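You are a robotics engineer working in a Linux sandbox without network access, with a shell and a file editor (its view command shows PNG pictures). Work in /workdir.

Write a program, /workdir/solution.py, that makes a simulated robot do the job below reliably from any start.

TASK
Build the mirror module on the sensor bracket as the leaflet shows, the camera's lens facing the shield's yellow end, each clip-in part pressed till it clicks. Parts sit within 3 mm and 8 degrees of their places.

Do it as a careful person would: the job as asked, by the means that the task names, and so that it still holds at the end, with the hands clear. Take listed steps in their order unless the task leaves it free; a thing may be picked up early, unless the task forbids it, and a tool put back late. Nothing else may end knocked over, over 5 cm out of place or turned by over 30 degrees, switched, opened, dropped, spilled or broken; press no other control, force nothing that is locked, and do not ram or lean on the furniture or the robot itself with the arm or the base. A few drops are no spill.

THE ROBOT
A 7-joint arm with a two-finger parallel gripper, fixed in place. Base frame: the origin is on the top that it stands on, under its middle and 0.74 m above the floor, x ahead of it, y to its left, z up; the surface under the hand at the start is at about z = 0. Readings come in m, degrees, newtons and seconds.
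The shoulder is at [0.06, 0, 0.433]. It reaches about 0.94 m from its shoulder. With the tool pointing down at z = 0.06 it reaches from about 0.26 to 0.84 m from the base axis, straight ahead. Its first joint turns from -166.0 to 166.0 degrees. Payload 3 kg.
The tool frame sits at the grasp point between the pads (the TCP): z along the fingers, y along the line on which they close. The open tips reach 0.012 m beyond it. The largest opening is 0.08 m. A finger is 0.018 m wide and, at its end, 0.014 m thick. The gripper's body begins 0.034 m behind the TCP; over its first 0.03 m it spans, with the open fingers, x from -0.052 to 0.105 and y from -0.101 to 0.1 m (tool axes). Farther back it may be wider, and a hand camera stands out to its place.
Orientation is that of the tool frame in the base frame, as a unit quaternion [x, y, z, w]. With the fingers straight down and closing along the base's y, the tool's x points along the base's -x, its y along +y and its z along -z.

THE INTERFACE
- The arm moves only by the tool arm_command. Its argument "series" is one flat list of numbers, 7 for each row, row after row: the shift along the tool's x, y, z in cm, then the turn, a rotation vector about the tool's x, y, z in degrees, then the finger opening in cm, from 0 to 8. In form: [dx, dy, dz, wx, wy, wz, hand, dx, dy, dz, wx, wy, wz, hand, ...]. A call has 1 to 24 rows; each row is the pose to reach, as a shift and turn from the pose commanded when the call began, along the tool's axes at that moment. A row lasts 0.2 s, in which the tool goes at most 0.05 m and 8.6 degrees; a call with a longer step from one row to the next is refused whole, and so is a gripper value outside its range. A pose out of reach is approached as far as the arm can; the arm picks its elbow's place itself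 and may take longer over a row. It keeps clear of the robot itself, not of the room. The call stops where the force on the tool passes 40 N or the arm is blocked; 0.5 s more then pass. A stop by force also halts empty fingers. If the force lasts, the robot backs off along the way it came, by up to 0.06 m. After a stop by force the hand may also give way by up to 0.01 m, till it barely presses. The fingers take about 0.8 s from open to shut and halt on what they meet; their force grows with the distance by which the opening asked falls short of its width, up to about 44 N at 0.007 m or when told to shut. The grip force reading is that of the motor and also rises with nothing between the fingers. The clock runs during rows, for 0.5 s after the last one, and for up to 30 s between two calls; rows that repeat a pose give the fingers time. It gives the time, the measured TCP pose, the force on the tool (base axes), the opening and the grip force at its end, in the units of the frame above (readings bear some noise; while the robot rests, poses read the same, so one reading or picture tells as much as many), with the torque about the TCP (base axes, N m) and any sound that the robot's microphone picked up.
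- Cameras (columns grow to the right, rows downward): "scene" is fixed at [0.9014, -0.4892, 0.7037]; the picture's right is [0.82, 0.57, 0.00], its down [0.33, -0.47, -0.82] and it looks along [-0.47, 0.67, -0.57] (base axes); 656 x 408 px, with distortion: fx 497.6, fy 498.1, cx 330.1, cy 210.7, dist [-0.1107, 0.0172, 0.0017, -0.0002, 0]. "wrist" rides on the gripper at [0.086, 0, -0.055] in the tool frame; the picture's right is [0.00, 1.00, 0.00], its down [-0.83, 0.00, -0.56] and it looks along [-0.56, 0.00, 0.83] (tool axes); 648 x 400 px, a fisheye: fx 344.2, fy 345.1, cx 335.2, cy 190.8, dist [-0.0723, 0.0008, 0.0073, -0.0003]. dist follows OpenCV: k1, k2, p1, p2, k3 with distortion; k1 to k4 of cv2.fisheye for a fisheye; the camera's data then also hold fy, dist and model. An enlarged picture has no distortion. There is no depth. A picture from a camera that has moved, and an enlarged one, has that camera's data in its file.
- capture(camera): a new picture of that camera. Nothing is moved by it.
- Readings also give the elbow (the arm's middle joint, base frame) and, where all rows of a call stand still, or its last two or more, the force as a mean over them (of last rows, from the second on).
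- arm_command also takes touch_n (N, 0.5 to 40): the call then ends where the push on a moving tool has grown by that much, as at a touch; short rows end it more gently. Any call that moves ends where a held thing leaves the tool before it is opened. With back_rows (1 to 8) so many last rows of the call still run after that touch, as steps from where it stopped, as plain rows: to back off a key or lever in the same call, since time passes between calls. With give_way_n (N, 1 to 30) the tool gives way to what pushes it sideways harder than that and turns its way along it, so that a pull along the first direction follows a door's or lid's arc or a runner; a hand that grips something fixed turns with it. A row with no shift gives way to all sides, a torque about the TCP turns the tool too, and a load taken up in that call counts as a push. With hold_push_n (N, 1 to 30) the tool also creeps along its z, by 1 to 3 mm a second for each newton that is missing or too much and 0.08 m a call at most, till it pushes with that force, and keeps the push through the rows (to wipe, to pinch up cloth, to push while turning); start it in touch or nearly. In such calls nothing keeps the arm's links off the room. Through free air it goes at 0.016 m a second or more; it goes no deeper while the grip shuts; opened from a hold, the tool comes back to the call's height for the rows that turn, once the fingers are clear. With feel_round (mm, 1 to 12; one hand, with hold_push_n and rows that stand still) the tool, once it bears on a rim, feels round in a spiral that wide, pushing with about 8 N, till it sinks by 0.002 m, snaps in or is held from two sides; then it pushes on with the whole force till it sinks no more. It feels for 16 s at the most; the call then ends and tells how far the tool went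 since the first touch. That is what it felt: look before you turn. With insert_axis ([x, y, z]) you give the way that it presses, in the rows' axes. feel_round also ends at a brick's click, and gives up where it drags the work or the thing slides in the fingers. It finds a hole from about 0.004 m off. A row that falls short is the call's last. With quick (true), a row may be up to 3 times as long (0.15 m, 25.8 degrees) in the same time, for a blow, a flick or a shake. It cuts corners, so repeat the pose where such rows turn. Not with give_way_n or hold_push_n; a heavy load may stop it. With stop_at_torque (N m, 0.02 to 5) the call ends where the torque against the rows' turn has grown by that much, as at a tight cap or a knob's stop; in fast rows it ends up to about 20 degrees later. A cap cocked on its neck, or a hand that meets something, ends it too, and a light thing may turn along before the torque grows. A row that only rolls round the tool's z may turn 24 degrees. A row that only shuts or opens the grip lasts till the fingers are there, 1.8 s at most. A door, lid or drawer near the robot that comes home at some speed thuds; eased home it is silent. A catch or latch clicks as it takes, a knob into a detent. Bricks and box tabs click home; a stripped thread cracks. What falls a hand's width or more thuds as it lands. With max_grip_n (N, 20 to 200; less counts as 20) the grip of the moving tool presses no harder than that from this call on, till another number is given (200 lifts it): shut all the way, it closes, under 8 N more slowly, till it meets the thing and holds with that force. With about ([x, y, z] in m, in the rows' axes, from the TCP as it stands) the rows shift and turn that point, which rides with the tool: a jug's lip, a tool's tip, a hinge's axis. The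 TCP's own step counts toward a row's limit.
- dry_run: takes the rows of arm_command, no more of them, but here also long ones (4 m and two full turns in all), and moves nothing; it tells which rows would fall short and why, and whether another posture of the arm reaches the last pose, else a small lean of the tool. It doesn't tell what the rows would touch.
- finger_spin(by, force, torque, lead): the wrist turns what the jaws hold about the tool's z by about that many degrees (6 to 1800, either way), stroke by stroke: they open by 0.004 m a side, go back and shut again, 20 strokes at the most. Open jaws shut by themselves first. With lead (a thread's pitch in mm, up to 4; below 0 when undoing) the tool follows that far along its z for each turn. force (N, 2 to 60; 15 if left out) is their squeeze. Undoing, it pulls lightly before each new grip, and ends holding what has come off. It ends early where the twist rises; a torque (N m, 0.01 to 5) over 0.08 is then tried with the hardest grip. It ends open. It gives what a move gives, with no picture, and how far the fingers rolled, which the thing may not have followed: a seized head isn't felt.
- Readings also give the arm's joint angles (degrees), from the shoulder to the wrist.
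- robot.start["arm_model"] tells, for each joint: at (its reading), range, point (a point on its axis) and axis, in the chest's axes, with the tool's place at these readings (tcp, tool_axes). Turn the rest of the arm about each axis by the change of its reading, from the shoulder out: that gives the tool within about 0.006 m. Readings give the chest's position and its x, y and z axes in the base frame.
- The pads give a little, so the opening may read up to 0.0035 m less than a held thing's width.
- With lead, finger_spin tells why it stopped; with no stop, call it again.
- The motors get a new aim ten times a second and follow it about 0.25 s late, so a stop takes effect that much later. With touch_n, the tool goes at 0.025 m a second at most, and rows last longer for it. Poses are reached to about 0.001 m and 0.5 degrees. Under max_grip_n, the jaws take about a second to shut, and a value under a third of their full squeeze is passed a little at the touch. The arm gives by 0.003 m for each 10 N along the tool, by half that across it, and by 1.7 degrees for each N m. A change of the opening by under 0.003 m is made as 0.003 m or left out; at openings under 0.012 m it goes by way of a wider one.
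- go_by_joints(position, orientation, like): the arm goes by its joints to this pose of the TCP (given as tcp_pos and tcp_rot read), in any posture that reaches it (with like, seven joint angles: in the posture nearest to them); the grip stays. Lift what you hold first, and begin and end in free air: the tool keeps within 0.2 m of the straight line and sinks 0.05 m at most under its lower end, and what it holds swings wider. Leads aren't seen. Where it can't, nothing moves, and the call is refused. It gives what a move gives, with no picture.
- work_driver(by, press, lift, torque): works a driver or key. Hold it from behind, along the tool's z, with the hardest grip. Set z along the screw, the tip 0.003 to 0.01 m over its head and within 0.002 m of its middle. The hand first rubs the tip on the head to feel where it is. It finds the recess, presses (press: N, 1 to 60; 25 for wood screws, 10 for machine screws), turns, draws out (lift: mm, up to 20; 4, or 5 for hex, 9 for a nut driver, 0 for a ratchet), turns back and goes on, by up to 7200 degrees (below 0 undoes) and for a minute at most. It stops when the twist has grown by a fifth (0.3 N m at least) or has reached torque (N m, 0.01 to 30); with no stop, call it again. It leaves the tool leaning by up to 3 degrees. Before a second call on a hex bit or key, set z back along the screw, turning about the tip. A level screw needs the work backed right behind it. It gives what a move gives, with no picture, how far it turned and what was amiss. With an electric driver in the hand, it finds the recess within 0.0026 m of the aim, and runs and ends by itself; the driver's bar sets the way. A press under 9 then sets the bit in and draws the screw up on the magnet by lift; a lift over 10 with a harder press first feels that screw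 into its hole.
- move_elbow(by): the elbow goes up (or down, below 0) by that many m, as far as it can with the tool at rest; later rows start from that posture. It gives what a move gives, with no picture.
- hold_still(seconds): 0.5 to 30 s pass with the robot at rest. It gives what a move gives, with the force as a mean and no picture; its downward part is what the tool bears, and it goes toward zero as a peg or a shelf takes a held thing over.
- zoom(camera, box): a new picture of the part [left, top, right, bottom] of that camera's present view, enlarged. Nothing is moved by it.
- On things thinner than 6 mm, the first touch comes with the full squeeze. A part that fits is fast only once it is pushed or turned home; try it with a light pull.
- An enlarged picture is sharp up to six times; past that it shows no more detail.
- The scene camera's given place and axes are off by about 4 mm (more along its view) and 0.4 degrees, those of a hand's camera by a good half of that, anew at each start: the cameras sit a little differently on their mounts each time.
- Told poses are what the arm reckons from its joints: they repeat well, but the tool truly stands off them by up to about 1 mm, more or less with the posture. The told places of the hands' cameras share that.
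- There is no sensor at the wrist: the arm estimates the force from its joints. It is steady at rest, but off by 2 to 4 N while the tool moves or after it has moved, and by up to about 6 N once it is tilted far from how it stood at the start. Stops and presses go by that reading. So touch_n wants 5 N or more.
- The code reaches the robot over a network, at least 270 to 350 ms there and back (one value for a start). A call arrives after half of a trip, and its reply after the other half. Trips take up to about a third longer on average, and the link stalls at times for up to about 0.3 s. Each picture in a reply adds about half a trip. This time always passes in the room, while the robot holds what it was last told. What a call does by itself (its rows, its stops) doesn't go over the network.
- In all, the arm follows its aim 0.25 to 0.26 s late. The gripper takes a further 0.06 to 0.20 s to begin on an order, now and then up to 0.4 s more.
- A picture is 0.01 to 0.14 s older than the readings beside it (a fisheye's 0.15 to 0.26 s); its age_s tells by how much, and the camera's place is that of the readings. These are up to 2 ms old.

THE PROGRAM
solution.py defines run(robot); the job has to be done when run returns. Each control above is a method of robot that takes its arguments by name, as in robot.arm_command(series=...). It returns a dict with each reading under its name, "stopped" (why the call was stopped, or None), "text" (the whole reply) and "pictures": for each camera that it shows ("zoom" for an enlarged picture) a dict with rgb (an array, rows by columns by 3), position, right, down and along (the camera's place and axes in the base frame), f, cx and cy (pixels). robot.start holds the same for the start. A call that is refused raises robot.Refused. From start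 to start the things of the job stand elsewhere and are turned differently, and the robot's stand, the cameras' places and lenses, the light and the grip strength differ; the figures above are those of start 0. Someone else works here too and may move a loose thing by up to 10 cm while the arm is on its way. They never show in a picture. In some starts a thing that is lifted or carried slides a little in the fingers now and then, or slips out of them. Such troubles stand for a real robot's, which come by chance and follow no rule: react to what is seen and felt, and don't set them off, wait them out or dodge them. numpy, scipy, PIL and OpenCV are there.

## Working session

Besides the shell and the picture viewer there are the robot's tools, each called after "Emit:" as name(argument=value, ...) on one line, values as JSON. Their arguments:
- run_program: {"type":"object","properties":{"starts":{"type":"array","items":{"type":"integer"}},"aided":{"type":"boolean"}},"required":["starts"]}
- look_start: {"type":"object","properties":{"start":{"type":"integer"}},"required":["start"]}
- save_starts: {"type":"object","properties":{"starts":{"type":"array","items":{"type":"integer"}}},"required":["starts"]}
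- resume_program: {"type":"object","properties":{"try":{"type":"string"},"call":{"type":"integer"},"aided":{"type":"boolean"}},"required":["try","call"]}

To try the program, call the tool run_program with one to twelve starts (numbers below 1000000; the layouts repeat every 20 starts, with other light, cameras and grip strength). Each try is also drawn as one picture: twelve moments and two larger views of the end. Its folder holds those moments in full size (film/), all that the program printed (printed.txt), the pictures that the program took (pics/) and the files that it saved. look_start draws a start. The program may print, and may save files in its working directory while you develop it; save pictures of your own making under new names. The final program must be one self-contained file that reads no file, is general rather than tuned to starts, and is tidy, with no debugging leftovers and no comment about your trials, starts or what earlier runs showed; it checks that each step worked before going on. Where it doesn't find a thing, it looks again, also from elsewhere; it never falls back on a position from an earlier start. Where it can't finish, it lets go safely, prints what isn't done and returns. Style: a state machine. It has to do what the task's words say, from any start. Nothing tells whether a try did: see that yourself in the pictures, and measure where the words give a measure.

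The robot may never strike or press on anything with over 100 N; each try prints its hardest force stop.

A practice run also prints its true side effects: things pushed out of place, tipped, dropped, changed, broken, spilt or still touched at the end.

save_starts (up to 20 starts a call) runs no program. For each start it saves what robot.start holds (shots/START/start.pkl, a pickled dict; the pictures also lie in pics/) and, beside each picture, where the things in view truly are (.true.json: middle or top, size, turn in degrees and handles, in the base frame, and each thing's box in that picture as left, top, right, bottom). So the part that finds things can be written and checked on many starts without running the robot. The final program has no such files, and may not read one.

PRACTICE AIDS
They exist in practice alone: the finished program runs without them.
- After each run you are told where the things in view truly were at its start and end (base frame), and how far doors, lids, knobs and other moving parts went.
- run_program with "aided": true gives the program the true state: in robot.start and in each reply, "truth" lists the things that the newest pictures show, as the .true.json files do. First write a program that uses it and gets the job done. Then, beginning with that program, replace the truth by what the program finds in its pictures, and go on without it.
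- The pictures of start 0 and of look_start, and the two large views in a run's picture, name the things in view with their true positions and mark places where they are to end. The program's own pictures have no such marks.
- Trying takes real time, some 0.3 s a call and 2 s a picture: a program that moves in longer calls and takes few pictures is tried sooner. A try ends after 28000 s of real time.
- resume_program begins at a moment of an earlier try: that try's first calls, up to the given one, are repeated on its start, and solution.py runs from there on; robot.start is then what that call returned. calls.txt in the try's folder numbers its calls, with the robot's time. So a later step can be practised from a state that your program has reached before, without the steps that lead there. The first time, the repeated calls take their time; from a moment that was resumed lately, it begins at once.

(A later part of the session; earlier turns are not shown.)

```bash
cd /workdir; ls; wc -l src/*.py; ls dev
```

```text
__pycache__
dev
mont.py
pics
runs
shots
solution.py
src
start0
   179 src/10_geom.py
   148 src/20_shape.py
    76 src/25_models.py
   154 src/27_parts.py
   111 src/30_fit.py
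   106 src/40_find.py
   215 src/45_bench.py
   168 src/47_hunt.py
    69 src/50_arm.py
    89 src/55_room.py
   222 src/60_plan.py
    85 src/62_route.py
    86 src/70_robot.py
   499 src/80_job.py
  2207 total
base0.py
build.sh
cal0.pk
cal1.pk
layouts.pk
lib.py
log.py
mont.py
resume.sh
src_ctx3
sum.sh
t1.py
t10.py
t11.py
t12.py
t13.py
t14.py
t15.py
t16.py
t17.py
t18.py
t19.py
t2.py
t20.py
t21.py
t22.py
t3.py
t4.py
t5.py
t6.py
t7.py
t8.py
t9.py
x1.py
x2.py
x3.py
```

```bash
cd /workdir; cat src/10_geom.py src/20_shape.py src/25_models.py src/27_parts.py
```

```text
"""Builds the mirror module on the sensor bracket.

The hand camera finds the bracket and the parts by fitting their drawings to the edges in its
pictures.  A state machine then fetches each part in the leaflet's order, lines it up over its
seat, presses it home and checks it.  Lengths are in metres, drawings in millimetres, angles in
degrees; a pose is a 4 x 4 matrix.
"""
import itertools
from collections import Counter, namedtuple
from functools import cached_property

import cv2
import numpy as np
from scipy.sparse import csr_matrix
from scipy.sparse.csgraph import dijkstra
from scipy.spatial import ConvexHull
from scipy.spatial.transform import Rotation

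MM = 0.001
UP = np.array([0.0, 0.0, 1.0])
DOWN = np.diag([-1.0, 1.0, -1.0, 1.0])          # the tool pointing down, closing along y


# ---------------------------------------------------------------------------------------- poses

def turn(vector):
    """Rotation matrix of a rotation vector in degrees."""
    return cv2.Rodrigues(np.radians(np.asarray(vector, float)))[0]


def turn_of(matrix):
    """Rotation vector, in degrees, of a rotation matrix or a pose."""
    return Rotation.from_matrix(matrix[:3, :3]).as_rotvec(degrees=True)


def pose(position=(0, 0, 0), rotation=None):
    out = np.eye(4)
    out[:3, 3] = position
    if rotation is not None:
        out[:3, :3] = rotation
    return out


def poses(positions, rotations=np.eye(3)):
    out = np.tile(np.eye(4), (len(positions), 1, 1))
    out[:, :3, 3], out[:, :3, :3] = positions, rotations
    return out


def about_x(angle):
    return pose(rotation=turn([angle, 0, 0]))


def about_y(angle):
    return pose(rotation=turn([0, angle, 0]))


def about_z(angle):
    return pose(rotation=turn([0, 0, angle]))


def nudge(six):
    """Pose of a shift in millimetres and a rotation vector in degrees."""
    return pose(np.asarray(six[:3]) * MM, turn(six[3:6]))


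def inverse(a):
    return pose(-a[:3, :3].T @ a[:3, 3], a[:3, :3].T)


def apply(a, points):
    """Points moved by a pose; with many poses, one set of points for each."""
    if a.ndim == 3:
        return np.asarray(points, float) @ a[:, :3, :3].transpose(0, 2, 1) + a[:, None, :3, 3]
    return np.asarray(points, float) @ a[:3, :3].T + a[:3, 3]


def raised(a, height):
    return pose((0, 0, height)) @ a


def yaw_of(a):
    return np.degrees(np.arctan2(a[1, 0], a[0, 0]))


def lean_of(tools):
    """How far the fingers point away from straight down."""
    return np.degrees(np.arccos(np.clip(-tools[..., 2, 2], -1, 1)))


def wrap(angle, period=360):
    return (angle + period / 2) % period - period / 2


def unit(vectors):
    vectors = np.asarray(vectors, float)
    return vectors / (np.linalg.norm(vectors, axis=-1, keepdims=True) + 1e-12)


def gap(a, b):
    """Distance and angle between two poses."""
    return np.linalg.norm(a[:3, 3] - b[:3, 3]), np.linalg.norm(turn_of(inverse(a) @ b))


# ------------------------------------------------------------------------------------- pictures

class View:
    """A picture with its camera.  `mount` corrects the camera's told place."""

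    def __init__(self, picture, mount=None):
        self.rgb = np.ascontiguousarray(picture["rgb"])
        axes = np.array([picture["right"], picture["down"], picture["along"]], float).T
        self.told = pose(picture["position"], Rotation.from_matrix(axes).as_matrix())
        self.focal = np.array([picture["f"], picture.get("fy", picture["f"])], float)
        self.middle = np.array([picture["cx"], picture["cy"]], float)
        self.model = picture.get("model") if picture.get("dist") is not None else None
        self.dist = np.asarray(picture["dist"], float) if self.model else None
        self.camera = self.told if mount is None else self.told @ mount
        self.hidden = None
        self._slopes = {}

    def _distort(self, xy):
        k = self.dist
        r2 = np.sum(xy * xy, axis=1, keepdims=True)
        if self.model == "fisheye":
            r = np.sqrt(r2) + 1e-12
            t = np.arctan(r)
            return xy * t * (1 + t**2 * (k[0] + t**2 * (k[1] + t**2 * (k[2] + t**2 * k[3])))) / r
        r2 = np.minimum(r2, 1.5)
        x, y = xy[:, :1], xy[:, 1:]
        skew = np.hstack([2 * k[2] * x * y + k[3] * (r2 + 2 * x * x),
                          k[2] * (r2 + 2 * y * y) + 2 * k[3] * x * y])
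        return xy * (1 + r2 * (k[0] + r2 * (k[1] + r2 * k[4]))) + skew

    def pixels(self, local):
        """Pixels of points given in the camera's frame."""
        xy = local[:, :2] / np.maximum(local[:, 2:], 1e-4)
        return (self._distort(xy) if self.model else xy) * self.focal + self.middle

    def project(self, points):
        return self.pixels(apply(inverse(self.camera), np.reshape(points, (-1, 3))))

    def rays(self, pixels):
        """Unit directions, in the base frame, along which these pixels look."""
        pixels = np.asarray(pixels, float).reshape(-1, 1, 2)
        matrix = np.array([[self.focal[0], 0, self.middle[0]], [0, self.focal[1], self.middle[1]], [0, 0, 1]])
        if self.model == "fisheye":
            xy = cv2.fisheye.undistortPoints(pixels, matrix, self.dist[:4])
        else:
            xy = cv2.undistortPoints(pixels, matrix, self.dist)
        return unit(np.c_[xy.reshape(-1, 2), np.ones(len(pixels))]) @ self.camera[:3, :3].T

    def on_level(self, pixels, height):
        """Where these pixels meet a level plane."""
        rays, eye = self.rays(pixels), self.camera[:3, 3]
        return eye + rays * ((height - eye[2]) / np.minimum(rays[:, 2], -1e-3))[:, None]

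    def shows(self, pixels, margin=3):
        rows, columns = self.rgb.shape[:2]
        u, v = pixels[:, 0], pixels[:, 1]
        ok = (u >= margin) & (u < columns - 1 - margin) & (v >= margin) & (v < rows - 1 - margin)
        if self.hidden is not None:
            ok[ok] = self.hidden[v[ok].astype(int), u[ok].astype(int)] == 0
        return ok

    def slopes(self, blur):
        """The smoothed picture and its derivatives along the columns and the rows."""
        if blur not in self._slopes:
            smooth = cv2.GaussianBlur(self.rgb.astype(np.float32), (0, 0), blur)
            self._slopes[blur] = (smooth, cv2.Sobel(smooth, cv2.CV_32F, 1, 0, scale=1 / 8),
                                  cv2.Sobel(smooth, cv2.CV_32F, 0, 1, scale=1 / 8))
        return self._slopes[blur]


def sample(image, pixels):
    """Values of an image at an array (rows, columns, 2) of pixels."""
    return cv2.remap(image, np.ascontiguousarray(pixels, np.float32), None, cv2.INTER_LINEAR,
                     borderMode=cv2.BORDER_REPLICATE)


# ------------------------------------------------------------------------------------- drawings

def oblong(width, length, radius=0.0, at=(0, 0)):
    """Corners of a rectangle, rounded with three facets where a radius is given."""
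    angles = np.radians([0, 30, 60, 90] if radius else [45])
    corners = [np.array([sx * (width / 2 - radius), sy * (length / 2 - radius)])
               + radius * np.array([np.cos(a + k * np.pi / 2), np.sin(a + k * np.pi / 2)])
               for k, (sx, sy) in enumerate([(1, 1), (-1, 1), (-1, -1), (1, -1)]) for a in angles]
    return np.array(corners) + at


def circle(radius, at=(0, 0), first=0, last=360, facets=32):
    angles = np.radians(np.linspace(first, last, facets + 1))
    points = radius * np.c_[np.cos(angles), np.sin(angles)] + at
    return points[:-1] if last - first == 360 else points


def level(outline, z):
    return np.c_[outline, np.broadcast_to(z, len(outline))]


def prism(outline, bottom, top):
    return np.vstack([level(outline, bottom), level(outline, top)])


def block(width, length, bottom, top, radius=0.0, bevel=0.0, at=(0, 0)):
    """A box with rounded upright edges and a bevel round its top."""
    body = prism(oblong(width, length, radius, at), bottom, top - bevel)
    if not bevel:
        return body
    cap = oblong(width - 2 * bevel, length - 2 * bevel, max(radius - bevel, 0.3) if radius else 0, at)
    return np.vstack([body, level(cap, top)])


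def closed(points):
    return np.vstack([points, points[:1]])


def lattice(low, high, step):
    """Points, about `step` apart, on the faces of a box given by two corners."""
    counts = np.ceil(np.abs(np.subtract(high, low)) / step).astype(int)
    cells = np.array(list(np.ndindex(*counts + 1)))
    cells = cells[np.any((cells == 0) | (cells == counts), axis=1)]
    return low + np.subtract(high, low) * cells / np.maximum(counts, 1)


def faces_of(corners):
    """Planes (normal, offset) of the convex hull of some points, and its edges with their faces."""
    hull = ConvexHull(corners)
    planes, face = [], []
    for equation in hull.equations:
        same = [k for k, plane in enumerate(planes) if plane[:3] @ equation[:3] > 0.99995]
        face.append(same[0] if same else len(planes))
        if not same:
            planes.append(equation)
    edges = []
    for k, triangle in enumerate(hull.simplices):
        for corner, other in enumerate(hull.neighbors[k]):
            if other > k and face[other] != face[k]:
                edges.append((*np.delete(triangle, corner), planes[face[k]][:3], planes[face[other]][:3]))
    return np.array(planes), edges


def crosses(planes, points, eye):
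    """Which of the lines from the points to the eye pass through the convex body."""
    depth = points @ planes[:, :3].T + planes[:, 3] + 0.12 * MM
    rate = (eye - points) @ planes[:, :3].T
    with np.errstate(divide="ignore", invalid="ignore"):
        at = -depth / rate
    enters = np.where(rate < 0, at, 0).max(axis=1)
    leaves = np.where(rate >= 0, at, 1).min(axis=1)
    return np.maximum(enters, 0) < np.minimum(leaves, 1)


def beyond(points, low, high):
    """Distances of points from a box."""
    out = np.maximum(np.maximum(low - points, points - high), 0)
    return np.sqrt(np.einsum("nj,nj->n", out, out))


class Shape:
    """Convex solids, with lines marked on their upward faces; knows which edges a camera sees."""

    def __init__(self, solids, marks=(), step=1.2, plain=()):
        self.solids = [np.asarray(s, float) * MM for s in (*solids, *plain)]
        self.corners = np.vstack([*self.solids, *[np.asarray(m, float) * MM for m in marks]])
        self.planes, edges, first = [], [], 0
        for k, solid in enumerate(self.solids):
            planes, own = faces_of(solid)
            self.planes.append(planes)
            if k < len(solids):
                edges += [(a + first, b + first, m, n, m @ n < 0.82) for a, b, m, n in own]
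            first += len(solid)
        for mark in marks:
            edges += [(first + k, first + k + 1, UP, UP, True) for k in range(len(mark) - 1)]
            first += len(mark)
        ends, share, normals, sharp = [], [], [], []
        for a, b, m, n, crease in edges:
            count = int(round(np.linalg.norm(self.corners[a] - self.corners[b]) / (step * MM) + 0.1))
            ends += [(a, b)] * count
            share += [(k + 0.5) / count for k in range(count)]
            normals += [(m, n)] * count
            sharp += [crease] * count
        self.ends, self.share = np.array(ends), np.array(share)[:, None]
        self.normals, self.sharp = np.array(normals), np.array(sharp)
        a, b = self.corners[self.ends[:, 0]], self.corners[self.ends[:, 1]]
        self.points, self.tangents = a + (b - a) * self.share, unit(b - a)
        body = np.vstack(self.solids)
        self.hull = body[ConvexHull(body).vertices]
        self.low, self.high = body.min(axis=0), body.max(axis=0)
        self.middle = (self.low + self.high) / 2
        self.size = np.linalg.norm(self.hull - self.middle, axis=1).max()
        self.bounds = [(solid.min(axis=0), solid.max(axis=0)) for solid in self.solids]

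    def grown(self, margin):
        """The hull, enlarged by about this much."""
        return self.middle + (self.hull - self.middle) * (1 + margin / self.size)

    def hides(self, points, eye):
        out = np.zeros(len(points), bool)
        for planes in self.planes:
            out[~out] = crosses(planes, points[~out], eye)
        return out

    def seen_from(self, eye):
        """Indices of the edge points in sight of an eye given in the shape's frame."""
        facing = np.einsum("nkj,nj->nk", self.normals, unit(eye - self.points)) > 0.02
        index = np.flatnonzero((facing[:, 0] ^ facing[:, 1]) | (facing.all(axis=1) & self.sharp))
        return index[~self.hides(self.points[index], eye)]

    def outline_from(self, eye):
        """Indices of the edge points with nothing of the shape before or behind them."""
        facing = np.einsum("nkj,nj->nk", self.normals, eye - self.points) > 0
        index = np.flatnonzero(facing[:, 0] ^ facing[:, 1])
        return index[~self.hides(2 * self.points[index] - eye, eye)]

    def distance(self, points, radii, limit):
        """How far balls, given in the shape's frame, stay from it; no more than `limit` is told."""
        out = np.full(len(points), limit)
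        index = np.flatnonzero(beyond(points, self.low, self.high) - radii < limit)
        for bounds, planes in zip(self.bounds, self.planes) if len(index) else ():
            boxed = beyond(points[index], *bounds)
            close = boxed - radii[index] < out[index]
            near = index[close]
            flat = np.max(points[near] @ planes[:, :3].T + planes[:, 3], axis=1)
            out[near] = np.minimum(out[near], np.where(flat > 0, np.maximum(flat, boxed[close]), flat) - radii[near])
        return out

def rounded(width, length, height, radius, bevel):
    """A box standing at z = 0 that is bevelled round its top and its foot."""
    foot = level(oblong(width - 2 * bevel, length - 2 * bevel, radius - bevel), 0)
    return np.vstack([block(width, length, bevel, height, radius, bevel), foot])


def puck(radius, height):
    return np.vstack([level(circle(radius - 1), 0), prism(circle(radius), 1, height - 1),
                      level(circle(radius - 1), height)])


def label(outline, z):
    return closed(level(outline, z + 0.15))


def pocket(width, length, height, at):
    """The four walls, with their lead-in, round a seat of the bracket."""
    section = [(3, 0), (3, height), (1.5, height), (0, height - 1.5), (0, 0)]
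    rings = np.array([level(oblong(width + 2 * out, length + 2 * out, 0, at), DECK + z) for out, z in section])
    return [np.vstack([rings[:, k], rings[:, (k + 1) % 4]]) for k in range(4)]


DECK = 22.0                 # height of the bracket's upper face
CAMERA_AT, SHIELD_AT, HUMIDITY_AT, LENS_AT, BUTTON_AT = (-43, -2), (-43, 55), (43, -8), (43, 48), (0, -72)


def draw_bracket():
    solids = [block(219.6, 223.6, 0, 9.4), block(159.9, 191.9, DECK - 3.2, DECK - 0.1, 14),
              block(24, 16, DECK, DECK + 11, 2.5, 1.8, BUTTON_AT),
              *pocket(36.6, 42.6, 7, CAMERA_AT), *pocket(36.6, 32.6, 5, SHIELD_AT),
              *pocket(28.6, 18.6, 6, HUMIDITY_AT)]
    solids += [block(49, 4, DECK, DECK + 7, 1.8, 1.5, (x, y)) for x in (-43, 43) for y in (-34.6, 84.6)]
    solids += [block(26.2, 22.2, DECK, DECK + 5, at=(x, -67.5)) for x in (-85.1, 85.1)]
    plain = [block(9, 9, DECK, DECK + 10, at=(x, -67.5)) for x in (-88, 88)]
    marks = [closed(level(circle(12, LENS_AT), DECK))]
    for side in (0, 180):
        marks += [level(circle(r, LENS_AT, side - 48, side + 48, 8), DECK + 18) for r in (21.8, 23.5)]
        for first in (side - 48, side - 16, side + 16):
            outer, ledge, rim = (circle(r, LENS_AT, first, first + 32, 2) for r in (23.4, 16.4, 20.4))
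            plain.append(np.vstack([prism(outer, DECK, DECK + 17.9), prism(ledge, DECK, DECK + 10),
                                    level(rim, DECK + 16)]))
    return Shape(solids, marks, 2.0, plain)


def draw_camera():
    barrel = [[x, y, z + 15] for y in (21, 29) for x, z in circle(6.4, facets=20)]
    fins = [block(1.6, 25, 22, 23.9, at=(x, -4.3)) for x in range(-12, 13, 6)]
    return Shape([rounded(36, 42, 22.1, 2.1, 1), barrel, *fins], [label(oblong(24, 8.1, 0, (0, 15)), 22.1)])


def draw_shield():
    def wedge(outline, top=None):
        slope = 16 + outline[:, 1] * 10 / 32
        return np.vstack([level(outline, slope), level(outline, 0 if top is None else top)])
    ribs = [wedge(oblong(32, 0.9, 0, (0, y)), 16.7 + y * 10 / 32) for y in range(-4, 13, 4)]
    return Shape([wedge(oblong(36.05, 32.05)), wedge(oblong(30, 7, 0, (0, -12.5)), 13.25), *ribs])


def draw_stem():
    return Shape([block(33.6, 25.6, 0, 11.1), block(33.6, 25.6, 11.1, 18, 2, 3), block(18, 16, 18, 48, 4.8),
                  block(26, 21.2, 48, 52, 3.6), block(16, 12, 52, 61, 2, 1.8)])


BRACKET = draw_bracket()
CAMERA = draw_camera()
SHIELD = draw_shield()
STEM = draw_stem()
HUMIDITY = Shape([rounded(28, 18, 17, 2, 1)], [label(oblong(2.1, 10.1, 0, (x, 0)), 17) for x in range(-8, 9, 4)], 0.8)
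LENS = Shape([puck(16, 12)], step=0.8)
LIGHT = Shape([puck(20, 16)], [label(circle(14), 16)], 1.0)
COVER = Shape([block(56, 130, 0, 36, 4.2, 3)],
              [label(oblong(32.1, 2.5, 0, (0, y)), 36) for y in range(-30, 31, 10)], 1.6)
HEAD = Shape([block(210, 56, 0, 26, 20, 1.7)], [label(oblong(202, 48, 16), 26)], 2.0)

LEAFLET = Shape([np.array([[x, y, z] for x in (-211, 211) for y, z in ((-97, 0), (40, 266), (97, 0))])], step=10)


# ------------------------------------------------------------------------------------ the parts

PAD = 3 * MM                # the middle of the pads lies this far beyond the TCP
X, Y = about_z(-90), np.eye(4)          # frames whose y is the line along which the jaws close


def upright(height):
    """The same for closing on a part's foot and top."""
    return pose((0, 0, height / 2 * MM)) @ about_x(90)


def shows_an_end(shape, tool):
    """Whether the hand's camera sees where a part ends, when it is held like this."""
    points = apply(inverse(tool), shape.hull)
    slant = np.degrees(np.arctan2(0.086 - points[:, 0], points[:, 2] + 0.055))
    return slant.min() > -6 or slant.max() < 72


class Grips(namedtuple("Grips", "tools widths spans costs")):
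    """Poses of the tool in a part's frame, each with the part's width between the pads, the width
    that the fingers have to pass, and a cost."""

    @classmethod
    def listed(cls, rows):
        return cls(*map(np.array, zip(*rows)))

    @classmethod
    def of(cls, shape, pinches):
        """`pinches` are (frame, width, {place along the face: cost}, {height: cost})."""
        found = []
        for frame, width, places, heights in pinches:
            span = max(width * MM, np.ptp(apply(inverse(frame), shape.hull)[:, 1]))
            for (along, cost), (height, more) in itertools.product(places.items(), heights.items()):
                pads = frame @ pose((-along * MM, 0, height * MM))
                for pitch, side in itertools.product(np.arange(0, 360, 6), (0, 180)):
                    tool = pads @ about_y(pitch) @ about_z(side) @ DOWN @ pose((0, 0, -PAD))
                    found.append((tool, width * MM, span, cost + more))
        return cls.listed(grip for grip in found if shows_an_end(shape, grip[0]))


class Kind:
    """What the leaflet and the drawings tell of a part.  `turns` is the number of ways round that
    it fits and `depth` how far it sinks into its seat.  It comes upright or in one of the `lying`
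    ways; to be turned over it may also be put in the `tumbled` ways and held by `spare` pinches."""

    def __init__(self, name, shape, tone, turns, depth, pinches, spare, tumbled=(), lying=(), clicks=True):
        self.name, self.shape, self.tone, self.clicks = name, shape, tone, clicks
        self.turns = [about_z(360 * k / turns) for k in range(turns)]
        self.round = turns > 4
        self.depth = depth * MM
        self.grips = Grips.of(shape, pinches)
        self.pinches = pinches + [(frame, width, off_middle(places), off_middle(heights)) for frame, width, places, heights in spare]
        self.rests = [self.resting(rotation) for rotation in (np.eye(4), *lying)]
        self.all_rests = self.rests + [self.resting(rotation) for rotation in tumbled]
        self.radius = np.linalg.norm((shape.hull - shape.middle)[:, :2], axis=1).max()

    @cached_property
    def all_grips(self):
        return Grips.of(self.shape, self.pinches)

    def resting(self, rotation):
        """The part turned like this and set down, its middle over the origin."""
        middle = apply(rotation, self.shape.middle)
        return pose((-middle[0], -middle[1], -apply(rotation, self.shape.hull)[:, 2].min())) @ rotation

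    def at_rest(self, where):
        """The pose, of those in which the part comes, that is all but the same as this one; or None."""
        for rest, way_round in itertools.product(self.rests, self.turns):
            turned = where @ way_round @ inverse(rest)
            exact = pose(turned[:3, 3] * [1, 1, 0]) @ about_z(yaw_of(turned)) @ rest
            if self.alike(exact, where, 2 * MM, 4):
                return exact
        return None

    def apart(self, a, b):
        """Distance of the part's middle and least angle between two of its poses."""
        distance = np.linalg.norm(apply(a, self.shape.middle) - apply(b, self.shape.middle))
        if self.round:
            return distance, np.degrees(np.arccos(np.clip(a[:3, 2] @ b[:3, 2], -1, 1)))
        return distance, min(gap(a @ way_round, b)[1] for way_round in self.turns)

    def alike(self, a, b, distance, angle):
        return np.all(np.less(self.apart(a, b), (distance, angle)))


def both_ways(costs):
    return {sign * along: cost for along, cost in costs.items() for sign in (1, -1)}


def off_middle(places):
    """Costs of some places for a spare pinch: the nearer to an edge, the higher."""
    return {place: 1.5 + 2 * abs(place - np.mean(places)) / max(np.ptp(places), 1) for place in places}


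ON_SIDE, ON_END = about_y(90), about_x(90)

LANE_CAMERA = Kind(
    "lane camera", CAMERA, "grey", 1, 7,
    [(X, 36, {0: 0, 10: 1.5, -10: 1.5}, {12: 0, 18: 0.1, 21: 0.8}), (pose((0, 4 * MM, 0)), 50, {0: 4}, {15: 0})],
    [(X, 36, (-16, 0, 16), (4, 11, 18)), (upright(23.9), 23.9, (-12, 0, 12), (-6, 4, 14))],
    [ON_END, ON_SIDE, about_y(-90)])
GLARE_SHIELD = Kind(
    "glare shield", SHIELD, "dark", 1, 5,
    [(X, 36, {3: 0, 8: 0.8}, {12: 0, 16: 0.1, 19: 0.9}), (Y, 32, {0: 2}, {11: 0, 15: 0.5})],
    [(X, 36, (-11, -3, 4, 12), (3, 8, 13)), (Y, 32, (-13, 0, 13), (3, 8, 14))],
    [about_x(-90), ON_SIDE, about_y(-90)])
HUMIDITY_SENSOR = Kind(
    "humidity sensor", HUMIDITY, "blue", 2, 6,
    [(way, width, {0: cost}, {11: 0, 14: 0.1, 16.7: 0.2, 19.5: 1.2}) for way, width, cost in ((Y, 18, 0), (X, 28, 0.4))],
    [(X, 28, (-6, 0, 6), (2.4, 8.5, 14.6)), (Y, 18, (-8, 0, 8), (2.4, 8.5, 14.6)), (upright(17), 17, (-8, 0, 8), (-5, 0, 5))],
    [ON_END, ON_SIDE])
SENSOR_LENS = Kind(
    "sensor lens", LENS, "orange", 24, 18,
    [(X, 32, {0: 0}, {11.2: 0, 14.6: 0.8})],
    [(X, 32, (-4, 0, 4), (6, 11.2, 14.6)), (upright(12), 12, (0,), (-10, 0, 10))],
    [ON_END], clicks=False)
LIGHT_SENSOR = Kind(
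    "light sensor", LIGHT, "dark", 24, 6,
    [(X, 40, {0: 0}, {11.2: 0, 14.6: 0.4, 17.5: 2})],
    [(X, 40, (-4, 0, 4), (1.4, 8, 14.6)), (upright(16), 16, (0,), (-13, 0, 13))],
    [ON_END])
SENSOR_COVER = Kind(
    "sensor cover", COVER, "dark", 2, 7,
    [(X, 56, both_ways({0: 0, 15: 1, 35: 3, 52: 5}), {20: 0.2, 27: 0, 31: 0.5})],
    [(X, 56, (-54, -20, 20, 54), (7, 18)), (upright(36), 36, (-20, 20), (-54, 0, 54))],
    [ON_END, ON_SIDE])
MIRROR_STEM = Kind(
    "mirror stem", STEM, "dark", 2, 11,
    [(X, 18, both_ways({0: 0, 4: 0.5, 9: 2}), {33: 0}), (Y, 16, {0: 0.2}, {33: 0}),
     (X, 26, {0: 1}, {50: 0}), (Y, 21.2, {0: 1}, {50: 0}),
     (X, 33.6, both_ways({0: 2, 5: 2.5}), {8: 0}), (upright(61), 61, {0: 3}, both_ways({0: 0, 4: 0.5, 7: 1.5}))],
    [(Y, 25.6, (-10, 0, 10), (6,))],
    lying=[about_x(93), about_y(95)])
MIRROR_HEAD = Kind(
    "mirror head", HEAD, "dark", 2, 9,
    [(Y, 56, both_ways({15: 0, 30: 1.5, 55: 3.5, 78: 5}), {14: 0, 19: 0.4})],
    [(Y, 56, (-86, -30, 30, 86), (6, 13)), (upright(26), 26, (-88, -30, 30, 88), (-16, 16))],
    [ON_SIDE, ON_END])

LEAFLET_STEPS = [(LANE_CAMERA, CAMERA_AT, DECK), (GLARE_SHIELD, SHIELD_AT, DECK),
                 (HUMIDITY_SENSOR, HUMIDITY_AT, DECK), (SENSOR_LENS, LENS_AT, DECK),
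                 (LIGHT_SENSOR, LENS_AT, DECK + 12), (SENSOR_COVER, (-43, 25), DECK),
                 (SENSOR_COVER, (43, 25), DECK), (MIRROR_STEM, BUTTON_AT, DECK),
                 (MIRROR_HEAD, BUTTON_AT, DECK + 52)]


class Part:
    """One of the loose things.  `where` is None while its place isn't known; a part counts as
    `fallen` from when it is lost till it is seen to lie on the bench in the way that it came."""

    def __init__(self, kind):
        self.kind, self.where, self.seated, self.fallen = kind, None, False, False
```

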